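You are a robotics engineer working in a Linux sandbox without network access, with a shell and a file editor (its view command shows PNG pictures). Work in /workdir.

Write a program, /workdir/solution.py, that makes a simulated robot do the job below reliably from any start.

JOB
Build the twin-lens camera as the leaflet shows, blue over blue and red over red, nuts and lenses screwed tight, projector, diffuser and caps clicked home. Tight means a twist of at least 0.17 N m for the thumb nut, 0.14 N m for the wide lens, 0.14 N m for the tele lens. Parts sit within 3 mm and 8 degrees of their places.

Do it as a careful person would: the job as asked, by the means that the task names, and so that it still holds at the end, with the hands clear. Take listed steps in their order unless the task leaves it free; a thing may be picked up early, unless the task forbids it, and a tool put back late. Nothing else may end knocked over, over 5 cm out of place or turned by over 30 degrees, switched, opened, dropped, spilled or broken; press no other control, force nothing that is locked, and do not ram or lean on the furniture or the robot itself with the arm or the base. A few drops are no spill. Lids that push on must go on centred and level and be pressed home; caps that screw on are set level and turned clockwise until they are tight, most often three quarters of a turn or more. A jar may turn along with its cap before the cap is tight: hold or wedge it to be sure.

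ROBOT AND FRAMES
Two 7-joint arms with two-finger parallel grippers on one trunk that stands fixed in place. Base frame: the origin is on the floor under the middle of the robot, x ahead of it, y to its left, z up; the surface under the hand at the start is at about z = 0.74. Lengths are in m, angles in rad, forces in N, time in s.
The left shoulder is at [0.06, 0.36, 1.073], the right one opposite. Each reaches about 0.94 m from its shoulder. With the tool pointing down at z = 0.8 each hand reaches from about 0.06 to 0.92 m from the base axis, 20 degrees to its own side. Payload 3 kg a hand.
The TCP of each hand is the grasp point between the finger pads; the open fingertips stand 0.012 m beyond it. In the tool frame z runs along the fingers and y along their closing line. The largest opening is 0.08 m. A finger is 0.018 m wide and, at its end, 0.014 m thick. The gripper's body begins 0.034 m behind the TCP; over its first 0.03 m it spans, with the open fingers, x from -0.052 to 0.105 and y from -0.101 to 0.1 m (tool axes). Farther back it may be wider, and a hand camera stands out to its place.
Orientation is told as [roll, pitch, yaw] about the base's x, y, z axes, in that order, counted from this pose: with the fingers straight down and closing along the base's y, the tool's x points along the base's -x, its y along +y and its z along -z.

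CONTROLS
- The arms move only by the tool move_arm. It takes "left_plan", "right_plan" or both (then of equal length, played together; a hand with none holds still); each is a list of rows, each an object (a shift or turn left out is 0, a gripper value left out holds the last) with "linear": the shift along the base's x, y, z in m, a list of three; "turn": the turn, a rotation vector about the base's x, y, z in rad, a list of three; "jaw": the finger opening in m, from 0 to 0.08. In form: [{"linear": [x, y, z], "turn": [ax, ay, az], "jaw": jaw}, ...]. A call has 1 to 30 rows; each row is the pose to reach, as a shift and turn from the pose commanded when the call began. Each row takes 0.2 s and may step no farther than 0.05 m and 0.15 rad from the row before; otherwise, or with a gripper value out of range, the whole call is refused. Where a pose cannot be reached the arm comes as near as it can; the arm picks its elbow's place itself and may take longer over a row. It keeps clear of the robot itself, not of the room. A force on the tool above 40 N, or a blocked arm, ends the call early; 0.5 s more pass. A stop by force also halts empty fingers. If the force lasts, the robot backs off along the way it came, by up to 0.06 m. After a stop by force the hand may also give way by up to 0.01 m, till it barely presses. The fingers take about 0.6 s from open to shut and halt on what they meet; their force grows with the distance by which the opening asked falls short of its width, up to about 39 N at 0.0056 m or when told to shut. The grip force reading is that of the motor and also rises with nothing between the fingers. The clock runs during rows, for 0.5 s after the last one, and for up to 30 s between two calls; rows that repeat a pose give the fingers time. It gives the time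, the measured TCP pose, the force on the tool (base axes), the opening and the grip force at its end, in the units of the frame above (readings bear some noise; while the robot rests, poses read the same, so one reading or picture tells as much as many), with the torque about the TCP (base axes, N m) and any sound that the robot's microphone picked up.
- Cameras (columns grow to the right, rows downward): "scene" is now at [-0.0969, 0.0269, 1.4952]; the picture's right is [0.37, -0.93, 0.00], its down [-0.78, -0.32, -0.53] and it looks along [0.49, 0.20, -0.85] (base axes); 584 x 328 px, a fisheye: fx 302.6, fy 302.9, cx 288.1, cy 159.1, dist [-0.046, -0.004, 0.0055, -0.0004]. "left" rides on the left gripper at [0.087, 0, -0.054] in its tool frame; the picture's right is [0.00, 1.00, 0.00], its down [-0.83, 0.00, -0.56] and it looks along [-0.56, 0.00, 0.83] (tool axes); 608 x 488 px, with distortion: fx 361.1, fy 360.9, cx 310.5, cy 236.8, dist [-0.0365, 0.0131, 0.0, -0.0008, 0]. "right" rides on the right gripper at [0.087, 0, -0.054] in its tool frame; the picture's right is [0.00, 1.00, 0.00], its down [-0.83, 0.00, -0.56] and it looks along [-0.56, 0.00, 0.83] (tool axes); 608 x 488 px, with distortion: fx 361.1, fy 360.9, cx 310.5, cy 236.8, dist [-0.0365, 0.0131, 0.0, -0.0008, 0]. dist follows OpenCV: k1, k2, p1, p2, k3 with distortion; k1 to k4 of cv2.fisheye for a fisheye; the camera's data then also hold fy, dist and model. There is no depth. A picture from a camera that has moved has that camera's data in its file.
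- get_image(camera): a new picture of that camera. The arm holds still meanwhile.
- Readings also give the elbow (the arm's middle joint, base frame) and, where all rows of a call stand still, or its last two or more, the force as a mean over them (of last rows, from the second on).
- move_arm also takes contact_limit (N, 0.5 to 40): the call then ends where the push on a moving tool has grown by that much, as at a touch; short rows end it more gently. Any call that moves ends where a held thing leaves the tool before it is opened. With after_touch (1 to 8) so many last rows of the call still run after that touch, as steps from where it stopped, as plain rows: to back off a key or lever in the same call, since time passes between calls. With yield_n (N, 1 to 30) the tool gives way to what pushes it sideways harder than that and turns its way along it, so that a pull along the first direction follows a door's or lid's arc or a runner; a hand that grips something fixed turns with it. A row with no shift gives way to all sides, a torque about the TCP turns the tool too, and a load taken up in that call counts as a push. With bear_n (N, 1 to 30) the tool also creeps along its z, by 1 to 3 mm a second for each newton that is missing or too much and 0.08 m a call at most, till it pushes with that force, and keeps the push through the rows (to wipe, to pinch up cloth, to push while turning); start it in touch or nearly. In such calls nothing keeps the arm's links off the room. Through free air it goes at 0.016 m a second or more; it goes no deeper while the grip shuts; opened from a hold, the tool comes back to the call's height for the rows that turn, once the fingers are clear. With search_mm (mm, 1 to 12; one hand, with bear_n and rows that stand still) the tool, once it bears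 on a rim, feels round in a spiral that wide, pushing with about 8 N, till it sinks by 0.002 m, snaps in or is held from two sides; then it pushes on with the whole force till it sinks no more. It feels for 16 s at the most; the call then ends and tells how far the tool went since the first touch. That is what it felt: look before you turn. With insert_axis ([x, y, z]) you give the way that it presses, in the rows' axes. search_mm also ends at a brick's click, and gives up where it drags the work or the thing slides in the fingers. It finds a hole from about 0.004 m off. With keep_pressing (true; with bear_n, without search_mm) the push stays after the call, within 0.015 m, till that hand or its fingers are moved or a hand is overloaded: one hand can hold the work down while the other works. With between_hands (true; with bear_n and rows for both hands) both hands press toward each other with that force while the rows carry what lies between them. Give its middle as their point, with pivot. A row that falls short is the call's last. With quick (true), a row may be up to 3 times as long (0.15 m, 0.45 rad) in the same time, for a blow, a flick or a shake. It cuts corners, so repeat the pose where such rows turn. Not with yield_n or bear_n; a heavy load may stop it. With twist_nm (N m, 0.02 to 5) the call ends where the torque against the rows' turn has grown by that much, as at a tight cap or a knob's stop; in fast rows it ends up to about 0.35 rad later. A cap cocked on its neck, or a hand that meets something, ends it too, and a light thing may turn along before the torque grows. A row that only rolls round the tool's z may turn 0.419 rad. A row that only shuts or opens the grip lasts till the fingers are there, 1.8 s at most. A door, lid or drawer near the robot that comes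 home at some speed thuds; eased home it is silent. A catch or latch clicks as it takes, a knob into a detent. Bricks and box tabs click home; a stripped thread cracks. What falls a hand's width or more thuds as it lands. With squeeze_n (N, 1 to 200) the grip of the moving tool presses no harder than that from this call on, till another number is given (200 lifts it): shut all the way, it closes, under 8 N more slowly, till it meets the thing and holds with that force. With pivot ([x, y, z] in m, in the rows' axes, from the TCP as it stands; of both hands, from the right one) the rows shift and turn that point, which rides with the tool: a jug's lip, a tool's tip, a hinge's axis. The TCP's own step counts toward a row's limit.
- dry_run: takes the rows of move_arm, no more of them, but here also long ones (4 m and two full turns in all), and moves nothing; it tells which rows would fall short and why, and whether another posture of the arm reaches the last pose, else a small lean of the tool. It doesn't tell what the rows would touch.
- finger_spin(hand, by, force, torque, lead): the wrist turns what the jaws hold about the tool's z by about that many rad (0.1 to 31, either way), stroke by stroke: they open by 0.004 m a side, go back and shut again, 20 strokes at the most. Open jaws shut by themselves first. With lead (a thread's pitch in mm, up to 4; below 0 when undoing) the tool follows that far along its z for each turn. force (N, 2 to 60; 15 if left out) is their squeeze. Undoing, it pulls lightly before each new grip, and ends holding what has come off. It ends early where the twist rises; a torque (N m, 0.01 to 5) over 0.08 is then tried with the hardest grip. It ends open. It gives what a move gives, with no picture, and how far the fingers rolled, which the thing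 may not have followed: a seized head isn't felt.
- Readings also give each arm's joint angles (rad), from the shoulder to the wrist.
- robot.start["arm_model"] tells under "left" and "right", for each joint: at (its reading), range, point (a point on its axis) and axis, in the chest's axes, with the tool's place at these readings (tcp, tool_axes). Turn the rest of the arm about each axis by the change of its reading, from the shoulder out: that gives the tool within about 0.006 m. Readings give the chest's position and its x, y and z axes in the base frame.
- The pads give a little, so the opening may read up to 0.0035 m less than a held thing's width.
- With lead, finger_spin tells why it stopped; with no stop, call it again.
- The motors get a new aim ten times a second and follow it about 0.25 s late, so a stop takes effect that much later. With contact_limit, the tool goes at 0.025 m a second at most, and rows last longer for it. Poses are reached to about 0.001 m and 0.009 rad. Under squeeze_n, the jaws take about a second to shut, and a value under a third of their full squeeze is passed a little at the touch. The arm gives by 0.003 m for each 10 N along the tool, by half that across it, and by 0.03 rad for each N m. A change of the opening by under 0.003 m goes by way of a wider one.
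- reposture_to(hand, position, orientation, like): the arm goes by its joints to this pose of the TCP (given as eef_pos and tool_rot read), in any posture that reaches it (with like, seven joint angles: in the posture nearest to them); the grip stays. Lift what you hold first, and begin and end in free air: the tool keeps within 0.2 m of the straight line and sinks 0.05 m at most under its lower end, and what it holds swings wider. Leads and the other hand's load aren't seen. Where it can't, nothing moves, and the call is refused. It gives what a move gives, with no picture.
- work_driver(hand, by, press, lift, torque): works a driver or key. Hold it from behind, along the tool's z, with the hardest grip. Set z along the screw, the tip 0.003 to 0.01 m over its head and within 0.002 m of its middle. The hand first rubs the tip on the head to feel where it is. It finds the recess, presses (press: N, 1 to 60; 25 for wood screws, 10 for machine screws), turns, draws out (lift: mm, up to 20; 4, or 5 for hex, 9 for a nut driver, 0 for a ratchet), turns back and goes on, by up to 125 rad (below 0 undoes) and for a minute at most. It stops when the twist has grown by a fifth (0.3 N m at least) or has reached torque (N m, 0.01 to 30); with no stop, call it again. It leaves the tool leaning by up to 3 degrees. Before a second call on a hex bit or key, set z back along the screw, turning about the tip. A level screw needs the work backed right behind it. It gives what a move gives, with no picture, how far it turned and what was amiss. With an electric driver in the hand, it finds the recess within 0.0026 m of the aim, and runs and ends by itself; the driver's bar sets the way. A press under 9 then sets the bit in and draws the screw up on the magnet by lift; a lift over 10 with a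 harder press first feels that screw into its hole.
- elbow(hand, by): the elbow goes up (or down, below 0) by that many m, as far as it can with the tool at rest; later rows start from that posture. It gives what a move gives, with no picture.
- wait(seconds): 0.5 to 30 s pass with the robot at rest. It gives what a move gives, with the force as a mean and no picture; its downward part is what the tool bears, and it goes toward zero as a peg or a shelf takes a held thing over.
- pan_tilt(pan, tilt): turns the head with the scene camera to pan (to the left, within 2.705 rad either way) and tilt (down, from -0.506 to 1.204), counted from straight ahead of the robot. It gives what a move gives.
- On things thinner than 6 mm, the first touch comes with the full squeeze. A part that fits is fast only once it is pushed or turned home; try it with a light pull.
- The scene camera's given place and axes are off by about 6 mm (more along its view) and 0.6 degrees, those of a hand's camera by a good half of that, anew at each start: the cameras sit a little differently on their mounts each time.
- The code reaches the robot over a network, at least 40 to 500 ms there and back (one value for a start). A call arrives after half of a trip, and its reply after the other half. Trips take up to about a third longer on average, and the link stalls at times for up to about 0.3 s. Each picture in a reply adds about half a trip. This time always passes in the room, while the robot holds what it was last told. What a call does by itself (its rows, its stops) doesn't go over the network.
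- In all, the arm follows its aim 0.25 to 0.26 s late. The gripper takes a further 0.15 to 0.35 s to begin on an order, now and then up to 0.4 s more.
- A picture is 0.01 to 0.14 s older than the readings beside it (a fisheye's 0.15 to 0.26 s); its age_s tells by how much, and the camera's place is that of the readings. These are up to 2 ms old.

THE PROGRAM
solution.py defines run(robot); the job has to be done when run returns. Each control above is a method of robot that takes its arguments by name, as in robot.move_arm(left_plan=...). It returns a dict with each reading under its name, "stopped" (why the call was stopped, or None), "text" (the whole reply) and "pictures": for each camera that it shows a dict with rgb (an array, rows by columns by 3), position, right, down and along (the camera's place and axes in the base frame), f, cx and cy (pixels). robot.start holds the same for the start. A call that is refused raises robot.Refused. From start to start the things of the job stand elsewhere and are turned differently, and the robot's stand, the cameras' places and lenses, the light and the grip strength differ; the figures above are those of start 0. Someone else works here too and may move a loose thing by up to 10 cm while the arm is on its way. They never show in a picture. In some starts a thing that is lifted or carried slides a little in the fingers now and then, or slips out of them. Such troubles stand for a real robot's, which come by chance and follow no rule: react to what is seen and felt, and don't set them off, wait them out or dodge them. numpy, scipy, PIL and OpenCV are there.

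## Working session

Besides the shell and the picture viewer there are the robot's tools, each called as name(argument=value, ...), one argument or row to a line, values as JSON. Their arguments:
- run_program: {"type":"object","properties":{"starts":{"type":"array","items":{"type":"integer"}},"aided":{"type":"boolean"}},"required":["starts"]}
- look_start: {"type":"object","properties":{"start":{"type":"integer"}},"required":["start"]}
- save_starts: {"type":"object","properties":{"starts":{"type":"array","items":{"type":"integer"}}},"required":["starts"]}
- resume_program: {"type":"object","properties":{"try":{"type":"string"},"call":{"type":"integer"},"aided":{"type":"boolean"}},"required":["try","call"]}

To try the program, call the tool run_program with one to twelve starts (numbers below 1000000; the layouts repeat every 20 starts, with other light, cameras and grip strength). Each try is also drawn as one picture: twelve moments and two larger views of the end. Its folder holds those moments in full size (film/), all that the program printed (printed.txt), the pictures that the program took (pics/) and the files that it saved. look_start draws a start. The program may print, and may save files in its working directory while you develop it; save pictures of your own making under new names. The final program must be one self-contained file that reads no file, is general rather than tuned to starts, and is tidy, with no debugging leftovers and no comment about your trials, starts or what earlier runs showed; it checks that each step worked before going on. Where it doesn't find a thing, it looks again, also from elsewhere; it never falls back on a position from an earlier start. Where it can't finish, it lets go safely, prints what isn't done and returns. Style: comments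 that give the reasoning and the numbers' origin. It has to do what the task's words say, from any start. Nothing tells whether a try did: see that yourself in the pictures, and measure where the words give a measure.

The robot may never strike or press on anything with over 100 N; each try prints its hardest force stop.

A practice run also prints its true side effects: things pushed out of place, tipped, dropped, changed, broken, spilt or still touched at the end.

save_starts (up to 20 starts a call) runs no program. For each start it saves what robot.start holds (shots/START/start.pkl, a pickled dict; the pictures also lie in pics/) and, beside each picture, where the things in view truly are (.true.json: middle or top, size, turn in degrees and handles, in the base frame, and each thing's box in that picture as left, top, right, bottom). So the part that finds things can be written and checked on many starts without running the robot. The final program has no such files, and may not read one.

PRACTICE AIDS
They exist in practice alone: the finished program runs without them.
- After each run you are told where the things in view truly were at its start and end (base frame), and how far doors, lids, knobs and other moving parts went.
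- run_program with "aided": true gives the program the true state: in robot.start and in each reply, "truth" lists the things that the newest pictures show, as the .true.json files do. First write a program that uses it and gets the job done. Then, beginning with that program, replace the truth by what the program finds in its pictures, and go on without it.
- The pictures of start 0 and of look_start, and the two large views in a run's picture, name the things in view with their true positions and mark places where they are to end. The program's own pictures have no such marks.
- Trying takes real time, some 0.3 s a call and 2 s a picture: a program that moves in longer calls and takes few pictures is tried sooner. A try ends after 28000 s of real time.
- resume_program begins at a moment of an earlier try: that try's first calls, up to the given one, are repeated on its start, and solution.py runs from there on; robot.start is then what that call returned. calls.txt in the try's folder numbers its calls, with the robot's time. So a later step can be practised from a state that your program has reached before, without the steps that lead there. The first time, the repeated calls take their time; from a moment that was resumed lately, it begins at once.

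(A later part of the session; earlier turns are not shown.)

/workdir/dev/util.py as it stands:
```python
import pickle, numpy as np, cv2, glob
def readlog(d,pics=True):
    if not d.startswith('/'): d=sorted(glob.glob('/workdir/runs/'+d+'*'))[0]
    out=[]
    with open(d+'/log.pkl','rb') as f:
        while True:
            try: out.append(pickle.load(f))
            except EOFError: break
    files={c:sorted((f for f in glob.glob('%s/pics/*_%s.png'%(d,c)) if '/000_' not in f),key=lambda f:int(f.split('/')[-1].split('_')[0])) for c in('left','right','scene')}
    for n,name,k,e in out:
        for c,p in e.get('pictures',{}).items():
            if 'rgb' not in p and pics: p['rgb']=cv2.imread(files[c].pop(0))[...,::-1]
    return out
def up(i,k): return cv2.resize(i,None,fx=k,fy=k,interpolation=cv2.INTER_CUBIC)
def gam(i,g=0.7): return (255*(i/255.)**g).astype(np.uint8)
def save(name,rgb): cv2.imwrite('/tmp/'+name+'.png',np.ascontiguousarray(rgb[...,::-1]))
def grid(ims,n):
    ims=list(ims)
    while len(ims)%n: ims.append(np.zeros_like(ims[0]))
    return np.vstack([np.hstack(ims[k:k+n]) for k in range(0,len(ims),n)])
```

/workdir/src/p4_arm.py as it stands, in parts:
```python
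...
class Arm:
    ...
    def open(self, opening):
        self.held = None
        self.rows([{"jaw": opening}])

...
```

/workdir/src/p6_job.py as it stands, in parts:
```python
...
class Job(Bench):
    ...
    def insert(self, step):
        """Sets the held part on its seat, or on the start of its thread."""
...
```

```bash
cd /workdir; cat src/p1_models.py | sed -n 1,217p
```

```text
# ---------------------------------------------------------------- the parts

# Colours that a pixel can be tested for. HOLE is a spot darker than all around it, PLAIN is
# light without such a spot. Polished walls mirror the table, so they may have ANY colour.
TABLE, DARK, LIGHT, GOLD, PURPLE, BLUE, RED, GREEN, HOLE, PLAIN, ANY = range(11)

Solid = namedtuple("Solid", "centre low high radius bore half top wall")


def tube(radius, low, high, top, wall=None, bore=0, at=(0, 0)):
    return Solid(np.array(at) * MM, low * MM, high * MM, radius * MM, bore * MM, None,
                 top, top if wall is None else wall)


def box(half, low, high, top, wall=None, at=(0, 0)):
    return Solid(np.array(at) * MM, low * MM, high * MM, None, None, np.array(half) * MM,
                 top, top if wall is None else wall)


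def spot(radius, level, colour, bore=0, at=(0, 0)):
    """A flat mark: a tube just high enough to be seen on the face that bears it."""
    return tube(radius, level, level + 0.02, colour, bore=bore, at=at)


def cap(radius, bore, colour):
    """Its hollow is lined with ANY colour, so that the rim tells when it lies upside down."""
    return [tube(radius, 0, 11.7, colour, bore=bore), tube(bore, 9.8, 11.7, colour),
            tube(bore, 0, 9.8, ANY, bore=bore - 0.1), spot(bore, 9.78, ANY)]


# Sizes in mm, measured in close-up pictures, from the middle of each part's foot. On the base
# and the plate x runs from blue to red.
EYE_X, STUD_X, PIN_XY = 50, 98, 15
MODELS = {
    "base": [box((112.3, 35.5), 0, 18, LIGHT, ANY), tube(12.8, 18, 26, DARK, bore=8.8),
             box((22, 4.5), 18, 18.02, BLUE, at=(-EYE_X, -29.5)),
             box((22, 4.5), 18, 18.02, RED, at=(EYE_X, -29.5))]
    + [tube(2.9, 18, 62.3, ANY, at=(side * STUD_X, 0)) for side in (-1, 1)]
    + [tube(2.9, 18, 21.7, GOLD, at=at + (side * EYE_X, 0))
       for side in (-1, 1) for at in grid((-PIN_XY, PIN_XY), (-PIN_XY, PIN_XY))]
    + [tube(1.5, 21.7, 29, ANY, at=(side * EYE_X + pin, pin))
       for side in (-1, 1) for pin in (-PIN_XY, PIN_XY)],
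    "board": [box((18.8, 18.8), 0, 2.2, GREEN), tube(13.3, 2.2, 14, DARK)]
    + [spot(3.4, 2.2, GOLD, 2.1, (side * PIN_XY, side * PIN_XY)) for side in (-1, 1)],
    "filter": [tube(9.7, 0.5, 14, GOLD, bore=8), tube(8, 0, 8.4, ANY)],
    "baffle": [tube(16.6, 0.5, 23, DARK, bore=14.5)],
    "projector": [tube(7.3, 0, 7.5, DARK), tube(10.7, 7.5, 27, PURPLE), spot(4, 27, ANY)],
    "spacer": [tube(7.7, 0, 30, LIGHT, ANY), spot(4.5, 30, HOLE)],
    "plate": [box((110.8, 23.7), 0, 6.2, DARK), spot(8.8, 6.2, ANY)]
    + [spot(3.9, 6.2, ANY, at=(side * STUD_X, 0)) for side in (-1, 1)]
    + [tube(18.2, 6.2, 10, BLUE, bore=13.6, at=(-EYE_X, 0)), spot(13.6, 6.2, ANY, at=(-EYE_X, 0)),
       tube(14.3, 6.2, 10, RED, bore=9.7, at=(EYE_X, 0)), spot(9.7, 6.2, ANY, at=(EYE_X, 0))],
    "nut": [tube(6.8, 0, 4.2, ANY), tube(11.8, 4.2, 14, LIGHT, ANY), spot(3.4, 14, HOLE)],
    "diffuser": [tube(8, 0, 5.4, ANY), tube(11.8, 5.4, 15.4, LIGHT), tube(6, 15.4, 17.8, LIGHT),
                 spot(4, 17.8, PLAIN)],
    "wide": [tube(12, 0, 4.5, ANY), tube(19, 4.5, 6.8, DARK), tube(19.9, 6.8, 13, BLUE),
             tube(19.9, 13, 39.3, DARK), tube(18.2, 39.3, 40.3, BLUE, DARK), spot(16, 40.3, ANY)],
    "tele": [tube(8, 0, 4.5, ANY), tube(15, 4.5, 6.8, DARK), tube(15.8, 6.8, 13.3, RED),
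             tube(15.8, 13.3, 58.4, DARK), tube(13.9, 58.4, 60.2, RED, DARK),
             spot(11.6, 60.2, ANY)],
    "blue cap": cap(23, 20.1, BLUE),
    "red cap": cap(18.4, 15.8, RED),
}
# The plate waits on two rails, which a flat bar joins.
PLATE_REST = 14
RAILS = [box((6, 35), 0, PLATE_REST, ANY, at=(side * 75, 0)) for side in (-1, 1)]
RAILS.append(box((75, 7), 0, 4, ANY))


class Thing:
    """A model with its place: the middle of its foot and its axes."""

    def __init__(self, kind, position, axes=np.eye(3), solids=None):
        self.kind, self.position, self.axes = kind, np.array(position, float), axes
        self.solids = solids or MODELS[kind]
        self.height = max(solid.high for solid in self.solids)
        self.radius = max(solid.radius or flat(solid.half) for solid in self.solids)

    @property
    def yaw(self):
        return np.arctan2(self.axes[1, 0], self.axes[0, 0])

    @property
    def tilt(self):
        return np.arccos(np.clip(self.axes[2, 2], -1, 1))

    @property
    def middle(self):
        return self.point(UP * self.height / 2)

    def point(self, local):
        return self.position + np.asarray(local) @ self.axes.T

    def local(self, point):
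        return (point - self.position) @ self.axes

    def moved(self, shift, turn=(0, 0, 0)):
        return Thing(self.kind, self.position + shift, spin(turn) @ self.axes, self.solids)

    def within(self, frame):
        """The thing as seen from another thing's place and axes."""
        return Thing(self.kind, frame.local(self.position), frame.axes.T @ self.axes, self.solids)

    def on(self, frame):
        """The reverse of within. The axes are squared anew, or their rounding would compound."""
        axes = Rotation.from_matrix(frame.axes @ self.axes).as_matrix()
        return Thing(self.kind, frame.point(self.position), axes, self.solids)

    def gaps(self, points):
        """For each solid, how far the nearest of the points is from it; negative inside."""
        local, gaps = self.local(points), []
        for solid in self.solids:
            aside = local[:, :2] - solid.centre
            aside = (np.hypot(*aside.T) - solid.radius if solid.radius
                     else (abs(aside) - solid.half).max(1))
            beyond = np.maximum(solid.low - local[:, 2], local[:, 2] - solid.high)
            gaps.append(np.maximum(aside, beyond).min(initial=1))
        return np.array(gaps)

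    def extent(self, directions):
        """How far the thing reaches along each direction, counted from the frame's origin."""
        local = directions @ self.axes
        level, along = local[..., :2], local[..., 2]
        return directions @ self.position + np.max([
            level @ s.centre + np.maximum(s.low * along, s.high * along)
            + (s.radius * np.linalg.norm(level, axis=-1) if s.radius else abs(level) @ s.half)
            for s in self.solids], 0)

    @property
    def bottom(self):
        return -self.extent(-UP)

    def corners(self):
        """The corners of a box round the thing."""
        half = np.max([abs(s.centre) + (s.radius or s.half) for s in self.solids], 0)
        low = min(solid.low for solid in self.solids)
        return self.point(grid((-half[0], half[0]), (-half[1], half[1]), (low, self.height)))

    def cast(self, origin, rays):
        """Where each ray first meets the thing (in ray lengths), and the colour there."""
        origin, rays = self.local(origin), rays @ self.axes + 1e-12
        depth, colour = np.full(len(rays), np.inf), np.full(len(rays), TABLE)
        for solid in self.solids:
            start = origin[:2] - solid.centre
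            faces = np.sort((np.array([solid.low, solid.high]) - origin[2]) / rays[:, 2:], 1)
            if solid.radius:
                enter, leave = through_circle(start, rays[:, :2], solid.radius)
            else:
                near, far = (-solid.half - start) / rays[:, :2], (solid.half - start) / rays[:, :2]
                enter, leave = np.minimum(near, far).max(1), np.maximum(near, far).min(1)
            hit = np.maximum(enter, faces[:, 0])
            if solid.bore:
                enter, inner_wall = through_circle(start, rays[:, :2], solid.bore)
                hit = np.where((enter < hit) & (hit < inner_wall), inner_wall, hit)
            first = (hit > 0) & (hit < np.minimum(leave, faces[:, 1])) & (hit < depth)
            depth[first] = hit[first]
            colour[first] = np.where(hit == faces[:, 0], solid.top, solid.wall)[first]
        return depth, colour

    def edges(self, eye):
        """Points 2 mm apart on all rims and outlines as seen from eye, with their tangents."""
        eye, lines = self.local(eye), []

        def line(start, end):
            count = int(np.linalg.norm(end - start) / (2 * MM))
            if count:
                along = (np.arange(count)[:, None] + 0.5) / count
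                lines.append(np.c_[start + along * (end - start), np.tile(end - start, (count, 1))])

        for solid in self.solids:
            foot, head = (np.r_[solid.centre, level] for level in (solid.low, solid.high))
            ends = (head, foot) if solid.high - solid.low > 0.1 * MM else (head,)
            if solid.radius:
                for end, radius in [(e, solid.radius) for e in ends] + [(head, solid.bore)]:
                    angle = np.linspace(0, 2 * np.pi, int(np.pi * radius / MM), endpoint=False)
                    out = np.c_[np.cos(angle), np.sin(angle), 0 * angle]
                    lines.append(np.c_[end + radius * out, np.cross(UP, out)])
                to_eye = eye - foot
                graze = np.arccos(min(1, solid.radius / max(flat(to_eye), MM)))
                for angle in np.arctan2(to_eye[1], to_eye[0]) + np.array([-graze, graze]):
                    out = solid.radius * rz(angle)[:, 0]
                    line(foot + out, head + out)
            else:
                ring = np.c_[solid.half * [[-1, -1], [1, -1], [1, 1], [-1, 1]], np.zeros(4)]
                for k in range(4):
                    for end in ends:
                        line(end + ring[k - 1], end + ring[k])
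        lines = np.vstack(lines)
        tangents = lines[:, 3:] / np.linalg.norm(lines[:, 3:], axis=1, keepdims=True)
        return self.point(lines[:, :3]), tangents @ self.axes.T


def through_circle(start, steps, radius):
    """Where flat rays enter and leave a circle round the origin; a miss gives an empty span."""
    a, b = (steps ** 2).sum(1), steps @ start
    root = np.sqrt(np.maximum(b * b - a * (start @ start - radius ** 2), 0))
    return (-b - root) / a, (-b + root) / a


def merged(things):
    """One thing made of several that stand square on the first."""
    solids = []
    for thing in things:
        x, y, z = things[0].local(thing.position)
        solids += [s._replace(centre=s.centre + (x, y), low=s.low + z, high=s.high + z)
                   for s in thing.solids]
    return Thing(things[0].kind, things[0].position, things[0].axes, solids)


def fingers(position, axes, opening):
    """The two fingers, a little oversize, as a thing in the tool's axes."""
    inner = opening / 2 / MM
    solids = [box((10, 8), -9, 13, ANY, at=(0, side * (inner + 7.5))) for side in (-1, 1)]
    solids += [box((13, 13), -60, -5, ANY, at=(0, side * (inner + 16))) for side in (-1, 1)]
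    return Thing("fingers", position, axes, solids)
```

```bash
cd /workdir; grep -n -B6 -A14 "plate left" runs/021_start121/printed.txt | cut -c1-170 | head -40;  grep -n -B3 -A12 "plate left" runs/041_start167/printed.txt | cut -c1-170| head -30; cd dev; cat > /tmp/g.py <<'E'
import sys; sys.path.insert(0,'/workdir/dev')
from PIL import Image
ims=[Image.open(f'/workdir/runs/050_start{s}/film.png') for s in (178,180,182,183)]
print(ims[0].size)
E
./py /tmp/g.py; cat ends.py; cat pics.py
```

```text
153-[438 600s] == plate 0
154-[442 606s]   pick plate [-0.8 -0.6  0. ] 0.97 T[-0.   1.2  0.2]yaw0
155-[445 608s]   pick plate [0.2 0.3 0. ] 0.97 T[-0.2  0.9  0.2]yaw1
156-[453 616s]   held [-1.   0.3  7.4] 0.0478 0.82 T[-0.9  1.3  0.2]yaw-0
157-[457 622s]   work [ 0.  -0.9  0. ] 0.0009 0.68 0.9 T[-0.5  1.2  0.1]yaw0
158-[459 625s]   STOP stopped in row 1 (left hand): the held thing left the tool; the commanded pose is now the measured one [558.7  43.5 835.8   0.4   0.  -93.9]
159:plate: the plate left the fingers
160-[464 631s] seek plate []
161-[467 637s] seek plate []
162-[470 646s]   unwind left 0.38 -> 0.096 [-0.1  0.1 -0.3  2.   0.   3. ]
163-[472 647s] seek plate []
164-[476 656s] seek plate []
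165-[479 658s] seek plate []
166-[482 661s] seek plate []
167-[485 664s] seek plate []
168-[488 667s] seek plate []
169-[491 671s] seek plate []
170-[495 680s] seek plate []
171-[498 683s] seek plate []
172-[501 686s] seek plate []
173-[504 690s] seek plate []
213-[634 1243s]   work [0.1 0.2 0. ] 0.001 0.83 0.95 T[-0.1 -0.  -0.1]yaw0
214-[636 1249s] INJECTED at row 0 of 5
215-[636 1249s]   STOP injected slip [525.9 244.6 834.    0.2   0.    0.7]
216:plate: the plate left the fingers
217-[648 1275s]   work [-0.5  0.2  0. ] 0.0012 0.84 0.86 T[ 0.4 -0.3 -0.1]yaw0
218-[648 1275s] seek plate [557.4 295.6] 0.84 [560.7 294.2 744.5] 0 T[ 0.3 -0.2  0.5]yaw-0
219-[648 1275s]   drag left plate [-15.3  37.    0. ] [  0.  -11.5 -90. ]
220-[662 1327s]   work [ 0.3 -0.1  0. ] 0.0012 0.77 0.9 T[ 0.2 -0.1 -0.1]yaw-0
221-[662 1327s] seek plate [552.5 318.5] 0.87 [555.6 315.9 744.9] 0 T[0.4 0.1 0.1]yaw-0
222-[662 1327s]   drag left plate [-28.3  28.3   0. ] [  0.   0. -75.]
223-[668 1362s]   unwind left -0.45 -> -0.215 [ 0.4  0.3 -0.2  0.   2.  -1. ]
224-[677 1380s]   work [0.1 0.2 0. ] -0.001 0.78 0.94 T[ 0.1 -0.4 -0.1]yaw0
225-[677 1380s] seek plate [552. 320.] 0.94 [555.5 316.  744.9] 0 T[-0.5  0.   0.1]yaw-0
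226-[677 1380s]   drag left plate [-28.3  28.3   0. ] [  0.   0. -75.]
227-[683 1414s]   unwind left -0.42 -> -0.148 [ 0.2  0.1  0.   0.   0.  -4. ]
228-[692 1433s]   work [-0.  -0.3  0. ] -0.0 0.77 0.92 T[ 0.1 -0.  -0.1]yaw0
--
246-[753 1644s]   held [35.8  0.1 13.5] 0.0478 T[-0.3 -0.5  0. ]yaw-0
247-[756 1651s] INJECTED at row 1 of 7
248-[756 1651s]   STOP injected slip [579.9 315.  817.9  -0.2   0.    3.9]
249:plate: the plate left the fingers
250-[768 1676s]   work [ 0.1 -0.2  0. ] 0.0003 0.79 0.89 T[ 0.3 -0.3 -0.1]yaw0
251-[768 1676s] seek plate [519.5 351.8] 0.61 [521.9 350.  744.9] 1 T[ 0.1 -0.   0.1]yaw-0
252-[768 1676s] seek plate [521.3 343.1] 0.61 [521.9 350.  744.9] 1 T[ 0.1 -0.   0.1]yaw-0
253-[768 1676s] seek plate [528.6 349.9] 0.61 [521.9 350.  744.9] 1 T[ 0.1 -0.   0.1]yaw-0
254-[768 1676s] seek plate [570.  202.5] 0.61 [521.9 350.  744.9] 1 T[ 0.1 -0.   0.1]yaw-0
255-[768 1676s] seek plate [640.1 212.6] 0.61 [521.9 350.  744.9] 1 T[ 0.1 -0.   0.1]yaw-0
256-[768 1676s] seek plate [646.4 214.8] 0.61 [521.9 350.  744.9] 1 T[ 0.1 -0.   0.1]yaw-0
257-[778 1730s]   work [-0.2  0.2  0. ] -0.0007 0.82 0.92 T[ 0.5 -0.4 -0.1]yaw0
258-[778 1730s] seek plate [517.9 353.5] 0.65 [522.  349.9 745. ] 0 T[ 0.   0.1 -0. ]yaw-0
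(1280, 1000)
"""ends.py GLOB: for each run, the inner parts before the plate goes on, and the last close picture"""
from vis import *
ims=[]
for d in sorted(glob.glob('/workdir/runs/'+sys.argv[1])):
    P=[]
    for f in sorted(glob.glob(d+'/pics/*.json'),key=lambda f:int(f.split('/')[-1].split('_')[0])):
        if 'scene' in f or 'true' in f or '/000_' in f: continue
        p=json.load(open(f)); p['file']=f[:-5]+'.png'; p['tcp']=np.array(p['position'])-camera_axes(p)@(-.001,-.042,-.095); P.append(p)
    def view(p):
        p['rgb']=cv2.imread(p['file'])[...,::-1]; return View(p,fingers(p['tcp'],TOOL_DOWN,.05),np.array([-.001,-.042,-.095,0,0,0]))
    last=P[-1]
    # the plate is the only thing that is gripped with the TCP at 0.762
    k=[i for i,p in enumerate(P) if i>40 and abs(p['tcp'][2]-.7625)<.004 and (lambda v:(v.masks[BLUE].sum()>1500 or v.masks[RED].sum()>1500) and v.masks[DARK].sum()>40000)(view(p))]
    j=[i for i in range(k[0]) if flat(P[i]['tcp']-last['tcp'])<.18 and .80<P[i]['tcp'][2]<.83 and flat(P[i]['tcp']-P[k[0]]['tcp'])>.06][-1] if k else 0
    row=[gam(cv2.resize(cv2.imread(p['file'])[::-1,::-1,::-1],(380,305),interpolation=cv2.INTER_AREA),.7) for p in (P[j],last)]
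    ims.append(cv2.putText(np.ascontiguousarray(np.hstack(row)),d.split('start')[-1],(4,18),0,.7,(255,255,0),2))
save('a',util.grid(ims,2))
import sys; sys.path.insert(0,'/workdir/dev')
from util import *
L=readlog(sys.argv[1]); lo=int(sys.argv[2]) if len(sys.argv)>2 else 0; hi=int(sys.argv[3]) if len(sys.argv)>3 else 10**9
full=len(sys.argv)>4
ims=[]
for n,name,k,e in L:
    if name=='get_image' and lo<=n<=hi:
        i=list(e['pictures'].values())[0]['rgb'][::-1,::-1]
        i=cv2.resize(i,(456,366),interpolation=cv2.INTER_AREA) if full else i[:300,130:470]
        ims.append(cv2.putText(np.ascontiguousarray(gam(i,0.75)),str(n),(4,14),0,0.5,(255,255,0)))
    if e.get('stopped') and 'passed its limit' in e['stopped']: print(n,e['stopped'][:90],e['left_eef_pos'],e['left_tool_rot'])
save('a',grid(ims,4 if full else 5))
```

```bash
cd /workdir; cat src/p4_arm.py src/p3b_fallen.py
```

```text
# ---------------------------------------------------------------- moving

TOOL_DOWN = np.diag([-1.0, 1.0, -1.0])
# With the tool upright at the table's level an arm gets to 0.80 m from its shoulder.
REACH = 0.775
# The last joint has 5.72 rad; this much either way of its middle leaves a little for the elbow.
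WRIST = 2.7


class Trouble(Exception):
    """A step went wrong; it may be tried again."""


class Missing(Trouble):
    """A thing was not found, though it was looked for from everywhere."""


def rotation(pose):
    return Rotation.from_euler("xyz", pose[3:]).as_matrix()


def hand_at(pose, opening=0.0):
    return fingers(pose[:3], rotation(pose) @ TOOL_DOWN, opening)


def gripper_at(pose, opening):
    hand = hand_at(pose, opening)
    return Thing("gripper", hand.position, hand.axes, hand.solids + BODY)


def raised(pose, by):
    return pose + np.r_[0, 0, by, 0, 0, 0]


def drawn_back(pose, by):
    """The pose so far back along the fingers."""
    return pose + np.r_[rotation(pose)[:, 2] * by, 0, 0, 0]


def depth_in_hand(part, pose):
    """How far the hand must draw back from the pose till its fingertips are clear of the part."""
    back = rotation(pose)[:, 2]
    return part.extent(back) - pose[:3] @ back + TIP


def path_through(poses, step):
    """Poses along straight lines through the given ones, at most step and 0.13 rad apart."""
    path = [poses[0]]
    for pose in poses[1:]:
        way = pose - path[-1]
        count = 1 + int(max(np.linalg.norm(way[:3]) / step, np.linalg.norm(way[3:]) / 0.13))
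        path += list(path[-1] + way * np.arange(1, count + 1)[:, None] / count)
    return path


def pose_for(held, position, yaw):
    """The pose, at this yaw of the hand, in which a held part stands upright at position."""
    lean = np.cross(TOOL_DOWN @ held.axes[:, 2], UP)
    size = np.linalg.norm(lean) + 1e-9
    turn = rz(yaw) @ spin(lean / size * np.arcsin(min(size, 1)))
    roll, pitch, heading = Rotation.from_matrix(turn).as_euler("xyz")
    position = position - turn @ TOOL_DOWN @ held.position
    return np.r_[position, roll, pitch, yaw + wrap(heading - yaw)]


class Arm:
    """One arm. A pose is x, y, z, roll, pitch and yaw; the yaw counts on past half a turn."""

    def __init__(self, robot, side):
        self.robot, self.side, self.sign = robot, side, 1 if side == "left" else -1
        self.shoulder = np.array([0.06, 0.36 * self.sign, 1.073])
        self.held, self.width = None, 0  # The held part in the tool's axes, and its width there.
        self.taken_at, self.tint, self.heard = None, None, ""
        self.read(robot.start)
        picture = robot.start["pictures"][side]
        self.mount = np.r_[(picture["position"] - self.pose[:3]) @ camera_axes(picture), 0, 0, 0]

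    def easy_yaw(self, point):
        """The yaw at the middle of the wrist's range, with the tool at this point."""
        return np.arctan2(*(point[:2] - self.shoulder[:2])[::-1]) - self.sign * np.pi / 4

    def wound(self, yaw, point):
        return self.easy_yaw(point) + wrap(yaw - self.easy_yaw(point))

    def strain(self, pose):
        """How awkward the pose is with the elbow up, as so many m of room; infinite if too much.

        By the arm's model, upper arm and forearm are 0.327 and 0.393 m long, and the forearm's
        axis points 0.21 rad under its line. The wrist is 0.207 m behind the TCP and 0.088 m aside.
        """
        ahead, _, back = rotation(pose).T
        forearm = span = pose[:3] + 0.207 * back - self.shoulder
        for _ in range(3):
            aside = unit(forearm - (forearm @ back) * back)
            wrist = span - 0.088 * aside
            far, hinge = np.linalg.norm(wrist), unit(np.cross(UP, wrist))
            dip = 0.21 + np.arccos(min(1, (0.393 ** 2 + far ** 2 - 0.327 ** 2) / (0.786 * far)))
            forearm = spin(hinge * dip) @ wrist / far
            # A leaning tool that comes near the forearm's line may flip the wrist over.
            in_line = np.cross(forearm, hinge) @ back + 0.7 * abs(hinge @ back) < 0.3
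            if in_line:
                break
        roll = np.arctan2(np.cross(aside, ahead) @ back, aside @ ahead) + self.sign * np.pi / 4
        roll = max(abs(wrap(roll)), abs(pose[5] - self.easy_yaw(pose)))
        # The elbow folds to 0.22 m and stretches to 0.71 m. More than 0.2 m past the robot's
        # middle the hand would meet the other, parked one.
        if not 0.235 < far < 0.695 or roll > WRIST or pose[1] * self.sign < -0.2:
            return np.inf
        return roll ** 2 * MM + 0.2 * max(0, 0.35 - far) + 0.2 * (in_line and abs(pose[4]) > 0.2)

    def load(self, pose=None):
        return self.held.on(hand_at(self.pose if pose is None else pose))

    def has_lost_part(self):
        return self.held and self.opening < self.width - 5 * MM

    def read(self, reply):
        position, (roll, pitch, yaw) = (np.array(reply[f"{self.side}_{name}"])
                                        for name in ("eef_pos", "tool_rot"))
        self.pose = np.r_[position, roll, pitch, self.wound(yaw, position)]
        self.opening = reply[f"{self.side}_opening"]
        self.joints = np.array(reply[f"{self.side}_joint angles"])
        self.twist = reply[f"{self.side}_moment"][2]
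        self.heard += "".join(line for line in reply["text"].splitlines() if "heard" in line)

    def rows(self, rows, **options):
        """Plays rows; tells whether they ran to their end."""
        try:
            reply = self.robot.move_arm(**{f"{self.side}_plan": rows}, **options)
        except self.robot.Refused as refusal:
            raise Trouble(f"a move was refused: {refusal}")
        self.read(reply)
        dbg_reply(self, reply, options)  #DBG
        if self.has_lost_part():
            raise Trouble(f"the {self.held.kind} left the fingers")
        return not reply["stopped"]

    def move(self, *poses, step=0.045, jaw=None, **options):
        """Goes through the poses in straight lines; False if a touch ended the move."""
        path = path_through([self.pose, *poses], step)
        grip = {} if jaw is None else {"jaw": jaw}
        # 24 rows turn by less than half a turn, so that their rotation vectors don't flip.
        for first in range(0, len(path) - 1, 24):
            start, *leg = path[first:first + 25]
            rows = [dict(linear=(pose[:3] - start[:3]).tolist(),
                         turn=turn_between(rotation(start), rotation(pose)).tolist(), **grip)
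                    for pose in leg]
            if not self.rows(rows, **options):
                return False
            miss = self.pose - leg[-1]
            if np.linalg.norm(miss[:3]) > 10 * MM or np.linalg.norm(miss[3:]) > 0.06:
                raise Trouble(f"the {self.side} arm fell short of its aim")
        return True

    def go(self, *poses, **options):
        """A move through what should be free air."""
        if not self.move(*poses, **options):
            raise Trouble(f"the {self.side} hand met something on its way")

    def unwind(self):
        """Turns of the hand wind joints 1 and 3 against each other, and the elbow then swings
        out sideways, where it may meet the room. This brings it back over the shoulder."""
        first, second, third, fourth, _, sixth, last = self.joints
        if (abs(third) > 0.35 and abs(last + self.sign * np.pi / 4) < WRIST - 0.2
                and abs(self.pose[4]) < 0.3):
            before = self.pose  #DBG
            with suppress(self.robot.Refused):
                self.read(self.robot.reposture_to(
                    hand=self.side, position=self.pose[:3].tolist(),
                    orientation=wrap(self.pose[3:]).tolist(),
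                    like=[first + third, second, 0, fourth, 0, sixth, last]))
            dbg("  unwind", self.side, round(third, 2), "->", self.joints[2], (self.pose - before) * 1000)  #DBG

    def settle(self, pose):
        """Each move ends up to 1 mm off at random; small corrections take that out."""
        for _ in range(4):
            miss = pose - self.pose
            if flat(miss) < 0.45 * MM and abs(miss[2]) < MM and abs(miss[3:]).max() < 0.008:
                break
            self.go(pose)

    def feel(self, pose, step=2 * MM):
        """Moves toward the pose until it touches; 2 mm a row keeps the late stop under 10 N."""
        return not self.move(pose, step=step, contact_limit=3)

    def shut(self, force):
        self.rows([{"jaw": 0}], squeeze_n=force)

    def open(self, opening):
        self.held = None
        self.rows([{"jaw": opening}])

    def look(self):
        # The hand creeps for a moment after a move, and a picture comes without readings.
        self.read(self.robot.wait(seconds=0.5))
        picture = self.robot.get_image(camera=self.side)["pictures"][self.side]
        view = View(picture, hand_at(self.pose, self.opening), self.mount, self.tint)
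        self.tint = view.tint
        dbg_view(self, view)  #DBG
        return view


# ---------------------------------------------------------------- finding what has fallen

# Parts that are the same either way up.
TWO_WAY = ("filter", "baffle", "spacer")
# In a hunt, parts score 0.6 to 1 in their true poses, and other things under 0.55.
LIKELY, SURE = 0.56, 0.68


def surface(things, places, side=1):
    """The level of the things' top (or, with side -1, underside) at each place; else infinite."""
    levels = np.full(len(places), -side * np.inf)
    # Rays from 100 m off are as good as parallel.
    eye = places.mean(0) + UP * side * 100
    for thing in things:
        hits = places[:, 2] + side * 100 * (1 - thing.cast(eye, places - eye)[0])
        levels = np.maximum(levels, hits) if side > 0 else np.minimum(levels, hits)
    return levels


class Clues:
    """What a view shows that the known things don't account for."""

    def __init__(self, view, known, ground):
        self.view, self.screens = view, [view.hand] + ground.screens
        # What each pixel should show, worked out at half the resolution.
        columns, rows = (np.arange(0.5, size, 2) for size in view.size)
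        pixels = grid(rows, columns)[:, ::-1]
        rays, depth = view.rays(pixels), np.full(len(pixels), np.inf)
        colour = np.where(ground.holds(view.on_level(pixels, ground.cells[0, 0, 2])), TABLE, ANY)
        for thing in known + self.screens:
            outline = view.project(thing.corners())
            near = ((pixels > outline.min(0) - 9) & (pixels < outline.max(0) + 9)).all(1)
            near = np.flatnonzero(near | (thing in self.screens))
            hit, shade = thing.cast(view.position, rays[near])
            first = hit < depth[near]
            depth[near[first]], colour[near[first]] = hit[first], shade[first]
        colour = np.kron(colour.reshape(len(rows), -1), np.ones((2, 2))).astype(np.uint8)
        # Things are known to 2 px, so a pixel may have any colour that is foreseen that near.
        wide, narrow = np.ones((5, 5), np.uint8), np.ones((3, 3), np.uint8)
        foreseen = [cv2.dilate((colour == c).astype(np.uint8), wide) > 0 for c in range(ANY + 1)]
        self.odd = ~(foreseen & view.masks).any(0) & ~view.masks[TABLE]
        # Edges are sorted into eight directions and spread by 2 px; foreseen ones count half.
        angles = np.arange(8) * np.pi / 8
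        normals = np.c_[np.cos(angles), np.sin(angles)]
        slopes = np.sqrt(abs(slope_tensor(view) @ squares(normals).T))
        edges = slopes / (slopes + 4) * (slopes / (slopes.max(2, keepdims=True) + 1e-6)) ** 4
        borderland = np.sum(foreseen, 0) > 1
        edges[borderland] /= 2
        self.edges = cv2.GaussianBlur(cv2.dilate(edges.astype(np.float32), narrow), (0, 0), 1.2)
        # A light part on the light base shows by its edges alone.
        self.odd_edges = (edges.max(2) > 0.55) & ~borderland & (colour == LIGHT)
        # A polished wall may mirror the table, but more often it doesn't.
        self.masks = np.dstack([*view.masks[:ANY], 1 - view.masks[TABLE] / 2]).astype(np.float16)

    def read(self, image, points, *index):
        at = np.clip(np.rint(self.view.project(points)).astype(int), 0, self.view.size - 1)
        return image[(at[..., 1], at[..., 0], *index)]

    def oddness(self, kind, places):
        """The share of odd pixels in a part's colours round each place; NaN where out of sight."""
        view = self.view
        colours = list({c for solid in MODELS[kind] for c in (solid.top, solid.wall)} - {ANY})
        odd = (self.odd | self.odd_edges) & view.masks[colours].any(0)
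        blur = 0.5 * Thing(kind, UP).radius * view.focal[0] / (view.position[2] - places[0, 2])
        shares = self.read(cv2.GaussianBlur(odd.astype(np.float32), (0, 0), blur), places)
        hidden = view.cast(self.screens, places - view.position)[0] < 1
        return np.where(view.inside(view.project(places), 8) & ~hidden, shares, np.nan)

    def rate(self, thing, shifts):
        """Three shares for each shift of the thing: of its borders that lie on edges, of its area
        that has its colours, and of its surroundings in which nothing odd is left."""
        points, _, normals = borders(self.view, thing, [], 2)
        area, colours = stencil(self.view, thing, [], True, 500)
        own = colours != TABLE
        if len(points) < 8 or own.all() or not own.any():
            return np.zeros((3, len(shifts)))
        few, shifts = slice(None, None, 1 + len(points) // 60), shifts[:, None]
        directions = np.rint(np.arctan2(*normals[few].T[::-1]) / np.pi * 8).astype(int) % 8
        return np.array([self.read(self.edges, shifts + points[few], directions).mean(1),
                         self.read(self.masks, shifts + area[own], colours[own]).mean(1),
                         1 - self.read(self.odd, shifts + area[~own]).mean(1)])


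def suspects(clues, kind, known, cells):
    """Where, among these cells of the table, the views show something like this part."""
    level = cells[0, 2]
    if kind == "plate":
        return [guess for lift in (0, 0.04) for clue in clues
                for guess in guesses(clue.view, kind, level + lift)
                if np.hypot(*(cells - guess.position)[:, :2].T).min() < Ground.CELL]
    part = Thing(kind, UP)
    heights = np.maximum(surface(known, cells), level) + min(part.radius, part.height / 2)
    shares = np.array([clue.oddness(kind, np.c_[cells[:, :2], heights]) for clue in clues])
    # Of places that are equally odd, those that more views show come first.
    shares, found = np.nansum(shares, 0) / (np.isfinite(shares).sum(0) + 0.5), []
    while shares.max() > 0.1 and len(found) < 8:
        found.append(Thing(kind, cells[shares.argmax()]))
        found[-1].sh = shares.max()  #DBG
        shares[np.hypot(*(cells - found[-1].position)[:, :2].T) < max(0.022, part.radius * 1.5)] = 0
    return found


def attitudes(thing):
    """The ways in which a part may lie, 15 degrees apart. The long plate is taken to lie face up
    at about its given yaw, and needs finer steps."""
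    if thing.kind == "plate":
        angles = grid([0], np.arange(-20, 21, 2.5), np.arange(-30, 31, 15))
        return thing.axes @ Rotation.from_euler("ZYX", angles, degrees=True).as_matrix()
    angles = [(heading, tilt, roll) for tilt in range(0, 91 if thing.kind in TWO_WAY else 181, 15)
              for heading in np.linspace(0, 360, round(23 * np.sin(np.radians(tilt))) + 1, False)
              for roll in ((0, 30, 60) if thing.kind == "board" else (0,))]
    return Rotation.from_euler("ZYZ", angles, degrees=True).as_matrix()


def hunt(clues, suspect, known, level, seats=()):
    """The part in its likeliest pose within 18 mm of a suspect place, with a score up to about 1.

    Each attitude is tried at places 3 mm apart, resting on the table or on known things; the best
    are fitted to all views at once. Seats are further poses to try, in which it rests in a hole.
    """
    clues = [clue for clue in clues if in_sight(clue.view, suspect, clue.screens) > 0.6] or clues
    views, cell, origin = [clue.view for clue in clues], 3 * MM, suspect.position
    span, here = np.arange(-50, 51), np.zeros((1, 3))
    levels = np.maximum(level, surface(known, origin + grid(span, span, [0]) * cell))
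    levels = levels.reshape(len(span), -1)

    def resting(thing, steps):
        near = span[abs(span) * cell < np.hypot(thing.radius, thing.height / 2)]
        own = thing.middle + grid(near, near, [0]) * cell
        under = surface([thing], own, -1)
        at = np.rint((own[np.isfinite(under)] - origin) / cell + steps[:, None]).astype(int)
        at = np.clip(at + 50, 0, 100)
        lifts = (levels[at[..., 0], at[..., 1]] - under[np.isfinite(under)]).max(1)
        return steps * cell + UP * lifts[:, None]

    steps, ranked = grid(span[44:-44], span[44:-44], [0]), []
    for axes in attitudes(suspect):
        thing = Thing(suspect.kind, origin - axes[:, 2] * suspect.height / 2, axes)
        shifts = resting(thing, steps)
        usual = UP * np.median(shifts[:, 2])
        rating = sum(clue.rate(thing.moved(usual), shifts - usual).sum(0) for clue in clues)
        ranked.append((rating.max(), thing.moved(shifts[rating.argmax()])))
    ranked = [thing for _, thing in sorted(ranked, key=lambda entry: -entry[0])]
    on_end = [thing for thing in ranked if abs(thing.axes[2, 2]) > 0.99999]
    found = []
    for start in [*seats, *on_end, *(thing for thing in ranked[:14] if thing not in on_end)]:
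        # On end is how most parts come to rest: that is kept exactly, and preferred a little.
        square = start in on_end or start in seats
        swing = 0 if square else 0.2
        spread = 3 * MM, 3 * MM, 3 * MM, swing, swing, 0.2 if start.kind in KEYED else 0
        thing, share = fit(views, start, spread, known, start.axes, (5, 3, 2, 1.5))
        _, colours, halo = np.mean([clue.rate(thing, here)[:, 0] for clue in clues], 0)
        # It has to rest on something. The table will do: a thing in the way may have been pushed.
        gap = min(abs(resting(thing, here)[0, 2]), abs(thing.bottom - level)) / MM
        odd = np.nan_to_num([clue.oddness(thing.kind, thing.middle[None]) for clue in clues]).mean()
        score = (share * np.sqrt(colours * halo) + 0.1 * odd + 0.04 * square
                 - 0.05 * np.clip(gap - 1.5, 0, 5) * (start not in seats))
        count = sum(len(borders(view, thing, known, 3)[0]) for view in views)
        found.append(((score - 0.36) * count, score, thing))
        thing.info = share, colours, halo, gap  #DBG
    DBG["hunt"] = found  #DBG
    # Of two poses with the same outline, the one that accounts for more edges is the true one.
    return max(found, key=lambda entry: entry[0])[1:]
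```

```bash
cd /workdir; grep -e stock -e wrong runs/050_start178/printed.txt | cut -c1-200; sed -n '181,260p' runs/050_start178/printed.txt | grep -v unwind | cut -c1-150 | uniq | head -70
```

```text
[99 146s]   stock base [538.9 202.7 740. ] -94 [0.88, 0.87, 0.85, 0.83]
[99 146s]   stock plate [596.9 532.5 754. ] -115 [0.96, 0.96, 0.95, 0.95, 0.94, 0.93]
[99 146s]   stock nut [607.  -42.7 740. ] 0 [1.0, 1.0, 0.99, 0.99, 0.98, 0.98, 0.96, 0.96, 0.95]
[99 146s]   stock filter [648.2 295.7 740. ] 0 [0.96, 0.93, 0.93, 0.92, 0.92, 0.91, 0.88, 0.86, 0.85]
[99 146s]   stock spacer [581.4  29.4 740. ] 0 [0.98, 0.97, 0.94, 0.94, 0.91, 0.9, 0.89, 0.87]
[99 146s]   stock red cap [701.7 -45.6 740. ] 0 [0.98, 0.96, 0.95, 0.94, 0.93, 0.93, 0.92]
[99 146s]   stock nut [441.4 115.9 740. ] 0 [1.0, 1.0, 0.98, 0.97, 0.97, 0.94]
[99 146s]   stock spacer [701.9 176.  740. ] 0 [0.93, 0.92, 0.92, 0.91, 0.91, 0.91, 0.8]
[99 146s]   stock wide [662.  122.4 740. ] 0 [0.91, 0.91, 0.9, 0.9, 0.9, 0.88, 0.83]
[99 146s]   stock diffuser [457.9 232.3 740. ] 0 [1.0, 1.0, 0.99, 0.99]
[99 146s]   stock baffle [482.4 415.4 740. ] 0 [0.98, 0.94, 0.93, 0.89, 0.88]
[99 146s]   stock filter [443.1 286.8 740. ] 0 [0.9, 0.89, 0.89, 0.87, 0.83]
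[99 146s]   stock projector [ 494. -119.  740.] 0 [0.92, 0.91, 0.84, 0.83, 0.74]
[99 146s]   stock tele [475.   43.7 740. ] 0 [0.9, 0.9, 0.89, 0.89]
[99 146s]   stock board [367.6 144.7 740. ] -46 [0.91, 0.9, 0.87]
[99 146s]   stock board [383.9 340.8 740. ] 42 [0.91, 0.88, 0.86]
[99 146s]   stock blue cap [335.6  54.1 740. ] 0 [0.99, 0.98]
[99 146s]   stock baffle [409.2 478.1 740. ] 0 [0.9, 0.9]
[99 146s]   wrong 120 leaflet 2520 clutter 784 [[8, 7], [8, 8], [9, -3], [9, -2], [9, 7], [9, 8], [10, 7], [10, 8]]
[513 785s] seek plate [469.5 211.9] 0.79 [468.9 210.4 753. ] 4 T[ 0.1 -0.4 -0. ]tilt4yaw-0
[513 785s] gone nut
[523 820s]   work [-0.3  0.2  0. ] -0.0009 0.75 0.89 T[-0.2  0.1 -0.1]yaw0
[523 820s] seek nut [428. 246.] 0.86 [427.1 240.9 748.6] 0 T[  13.9 -123.9   -1.6]tilt4
[523 820s] gone diffuser
[533 848s]   work [0.2 0.2 0. ] 0.0007 0.79 0.93 T[-0.4 -0.  -0.1]yaw0
[533 848s] seek diffuser [428. 242.] 1.01 [427.1 241.2 748.4] 0 T[-0.1 -0.2  0.6]
[533 848s] gone nut
[545 880s]   work [0.  0.1 0. ] 0.0005 0.81 0.89 T[-0.4 -0.1 -0.1]yaw0
[545 880s] seek nut [436. 114.] 0.31 [442.3 133.  773.9] 106 T[ -1.3 -16.  -26.9]tilt4
[545 880s] seek nut [524. 178.] 0.46 [524.5 158.3 793.6] 52 T[-83.5 -41.3 -46.6]tilt4
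[545 880s] seek nut [524. 274.] 0.67 [504.9 259.8 771.4] 120 T[ -63.9 -142.8  -24.4]tilt4
[545 880s] seek nut [548. 174.] 0.67 [504.9 259.8 771.4] 120 T[ -63.9 -142.8  -24.4]tilt4
[545 880s] seek nut [524. 234.] 0.67 [504.9 259.8 771.4] 120 T[ -63.9 -142.8  -24.4]tilt4
[545 880s] seek nut [504. 166.] 0.67 [504.9 259.8 771.4] 120 T[ -63.9 -142.8  -24.4]tilt4
[555 930s]   work [-0.1 -0.1  0. ] -0.0004 0.81 0.91 T[-0.4 -0.  -0.1]yaw0
[555 930s] seek nut [532. 178.] 0.47 [527.7 162.4 797. ] 124 T[-86.7 -45.4 -50. ]tilt4
[555 930s] seek nut [552. 166.] 0.47 [527.7 162.4 797. ] 124 T[-86.7 -45.4 -50. ]tilt4
[555 930s] seek nut [440. 126.] 0.47 [527.7 162.4 797. ] 124 T[-86.7 -45.4 -50. ]tilt4
[555 930s] seek nut [552. 210.] 0.47 [527.7 162.4 797. ] 124 T[-86.7 -45.4 -50. ]tilt4
[555 930s] seek nut [536. 118.] 0.48 [529.5 124.4 769.4] 128 T[-88.5  -7.4 -22.4]tilt4
[555 930s] seek nut [436. 246.] 0.48 [529.5 124.4 769.4] 128 T[-88.5  -7.4 -22.4]tilt4
[555 930s] seek nut [540. 142.] 0.51 [551.3 154.2 769.5] 65 T[-110.3  -37.2  -22.5]tilt4
[555 930s] seek nut [560. 302.] 0.51 [551.3 154.2 769.5] 65 T[-110.3  -37.2  -22.5]tilt4
[614 1047s]   work [-0.3  0.   0. ] -0.001 0.75 0.88 T[-0.  -0.  -0.1]yaw0
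[614 1047s] seek nut [432. 118.] 0.27 [439.1 117.3 769.5] 72 T[  1.9  -0.3 -22.5]tilt4
[614 1047s] seek nut [432. 230.] 0.36 [424.8 228.1 764.8] 56 T[  16.2 -111.1  -17.8]tilt4
[614 1047s] seek nut [524. 230.] 0.45 [504.6 238.3 772.7] 115 T[ -63.6 -121.3  -25.7]tilt4
[614 1047s] seek nut [532. 114.] 0.46 [540.6 101.2 769.7] 51 T[-99.6  15.8 -22.7]tilt4
[614 1047s] seek nut [512. 134.] 0.46 [540.6 101.2 769.7] 51 T[-99.6  15.8 -22.7]tilt4
[614 1047s] seek nut [500. 238.] 0.46 [540.6 101.2 769.7] 51 T[-99.6  15.8 -22.7]tilt4
[614 1047s] seek nut [516. 174.] 0.46 [540.6 101.2 769.7] 51 T[-99.6  15.8 -22.7]tilt4
[614 1047s] seek nut [500. 214.] 0.46 [540.6 101.2 769.7] 51 T[-99.6  15.8 -22.7]tilt4
[624 1098s]   work [0.5 0.  0. ] -0.0005 0.73 0.87 T[-0.6 -0.1 -0.1]yaw0
[624 1098s] seek nut [432. 118.] 0.24 [448.6 116.7 771.9] 79 T[ -7.6   0.3 -24.9]tilt4
[624 1098s] seek nut [552. 226.] 0.51 [537.3 242.4 796.8] 50 T[ -96.3 -125.4  -49.8]tilt4
[624 1098s] seek nut [568. 246.] 0.51 [564.5 258.5 771.1] 72 T[-123.5 -141.5  -24.1]tilt4
[624 1098s] seek nut [556. 150.] 0.51 [564.5 258.5 771.1] 72 T[-123.5 -141.5  -24.1]tilt4
[624 1098s] seek nut [528. 230.] 0.55 [509.1 241.2 768.7] 90 T[ -68.1 -124.2  -21.7]tilt4
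[624 1098s] seek nut [556. 198.] 0.55 [509.1 241.2 768.7] 90 T[ -68.1 -124.2  -21.7]tilt4
[624 1098s] seek nut [540. 106.] 0.55 [509.1 241.2 768.7] 90 T[ -68.1 -124.2  -21.7]tilt4
[624 1098s] seek nut [536. 130.] 0.55 [509.1 241.2 768.7] 90 T[ -68.1 -124.2  -21.7]tilt4
[634 1148s]   work [ 0.1 -0.4  0. ] 0.0002 0.77 0.82 T[-0.6  0.3 -0.1]yaw0
[634 1148s] seek nut [536. 114.] 0.56 [552.  129.9 770.5] 77 T[-111.   -12.9  -23.5]tilt4
[634 1148s] seek nut [552. 230.] 0.57 [565.  241.6 770.1] 77 T[-124.  -124.6  -23.1]tilt4
[634 1148s] seek nut [556. 154.] 0.57 [555.5 155.  768.7] 78 T[-114.5  -38.   -21.7]tilt4
[634 1148s] seek nut [568. 254.] 0.57 [555.5 155.  768.7] 78 T[-114.5  -38.   -21.7]tilt4
[634 1148s] seek nut [440. 122.] 0.57 [555.5 155.  768.7] 78 T[-114.5  -38.   -21.7]tilt4
[634 1148s] seek nut [560. 286.] 0.57 [555.5 155.  768.7] 78 T[-114.5  -38.   -21.7]tilt4
[634 1148s] seek nut [432. 230.] 0.57 [555.5 155.  768.7] 78 T[-114.5  -38.   -21.7]tilt4
[634 1148s] seek nut [544. 174.] 0.57 [555.5 155.  768.7] 78 T[-114.5  -38.   -21.7]tilt4
[634 1148s]   shift left nut 78 [ 0.  34.4 -7.5] 23.6 [-29.8  33.1   1. ]
[639 1189s]   pick edges nut [ 0.3 -0.1  0. ] 0.37 T[-114.8  -37.9  -21.7]tilt4
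[642 1192s]   pick edges nut [-0.2  0.   0. ] 0 T[-114.6  -38.   -21.7]tilt4
[653 1212s]   work [-0.2  0.1  0. ] 0.0001 0.77 0.83 T[-0.4  0.2 -0.1]yaw0
[653 1212s] seek nut [536. 114.] 0.33 [551.9 128.4 770.1] 102 T[-110.9  -11.4  -23.1]tilt4
[653 1212s] seek nut [552. 230.] 0.45 [561.5 211.6 770. ] 78 T[-120.5  -94.6  -23. ]tilt4
[653 1212s] seek nut [568. 250.] 0.53 [567.5 264.5 769.8] 78 T[-126.5 -147.5  -22.8]tilt4
[653 1212s] seek nut [556. 150.] 0.56 [554.9 154.9 770.8] 78 T[-113.9  -37.9  -23.8]tilt4
[653 1212s] seek nut [440. 122.] 0.56 [554.9 154.9 770.8] 78 T[-113.9  -37.9  -23.8]tilt4
[653 1212s] seek nut [432. 230.] 0.56 [554.9 154.9 770.8] 78 T[-113.9  -37.9  -23.8]tilt4
[653 1212s] seek nut [548. 174.] 0.56 [554.9 154.9 770.8] 78 T[-113.9  -37.9  -23.8]tilt4
[653 1212s] seek nut [560. 286.] 0.56 [554.9 154.9 770.8] 78 T[-113.9  -37.9  -23.8]tilt4
[710 1328s]   work [-0.3  0.1  0. ] 0.001 0.75 0.88 T[-0.1  0.1 -0.1]yaw0
[710 1328s] seek nut [432. 118.] 0.27 [439.3 117.3 769.4] 72 T[  1.7  -0.3 -22.4]tilt4
[710 1328s] seek nut [432. 230.] 0.36 [431.6 233.7 765.2] 173 T[   9.4 -116.7  -18.2]tilt4
[710 1328s] seek nut [524. 230.] 0.45 [532.7 249.  794.9] 129 T[ -91.7 -132.   -47.9]tilt4
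[710 1328s] seek nut [532. 114.] 0.45 [532.7 249.  794.9] 129 T[ -91.7 -132.   -47.9]tilt4
[710 1328s] seek nut [516. 174.] 0.45 [532.7 249.  794.9] 129 T[ -91.7 -132.   -47.9]tilt4
[710 1328s] seek nut [512. 134.] 0.45 [532.7 249.  794.9] 129 T[ -91.7 -132.   -47.9]tilt4
```

```bash
cd /workdir/dev; cat > /tmp/g.py <<'E'
import sys; sys.path.insert(0,'/workdir/dev')
from util import *
ims=[]
for run,ns in (('050_start178',(505,513)),('050_start180',(449,459)),('050_start182',(500,508)),('050_start183',(556,566))):
    L=readlog(run); c=0
    for n,name,k,e in L:
        if name=='get_image' and ns[0]<=n<=ns[1]:
            i=list(e['pictures'].values())[0]['rgb'][::-1,::-1]
            ims.append(cv2.putText(np.ascontiguousarray(gam(cv2.resize(i,(456,366),interpolation=cv2.INTER_AREA),0.75)),run[-3:]+' '+str(n),(4,14),0,0.5,(255,255,0))); c+=1
    print(run,c)
save('a',grid(ims,3))
E
./py /tmp/g.py; cat util.py
```

```text
050_start178 3
050_start180 3
050_start182 3
050_start183 3
import pickle, numpy as np, cv2, glob
def readlog(d,pics=True):
    if not d.startswith('/'): d=sorted(glob.glob('/workdir/runs/'+d+'*'))[0]
    out=[]
    with open(d+'/log.pkl','rb') as f:
        while True:
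            try: out.append(pickle.load(f))
            except EOFError: break
    files={c:sorted((f for f in glob.glob('%s/pics/*_%s.png'%(d,c)) if '/000_' not in f),key=lambda f:int(f.split('/')[-1].split('_')[0])) for c in('left','right','scene')}
    for n,name,k,e in out:
        for c,p in e.get('pictures',{}).items():
            if 'rgb' not in p and pics: p['rgb']=cv2.imread(files[c].pop(0))[...,::-1]
    return out
def up(i,k): return cv2.resize(i,None,fx=k,fy=k,interpolation=cv2.INTER_CUBIC)
def gam(i,g=0.7): return (255*(i/255.)**g).astype(np.uint8)
def save(name,rgb): cv2.imwrite('/tmp/'+name+'.png',np.ascontiguousarray(rgb[...,::-1]))
def grid(ims,n):
    ims=list(ims)
    while len(ims)%n: ims.append(np.zeros_like(ims[0]))
    return np.vstack([np.hstack(ims[k:k+n]) for k in range(0,len(ims),n)])
```

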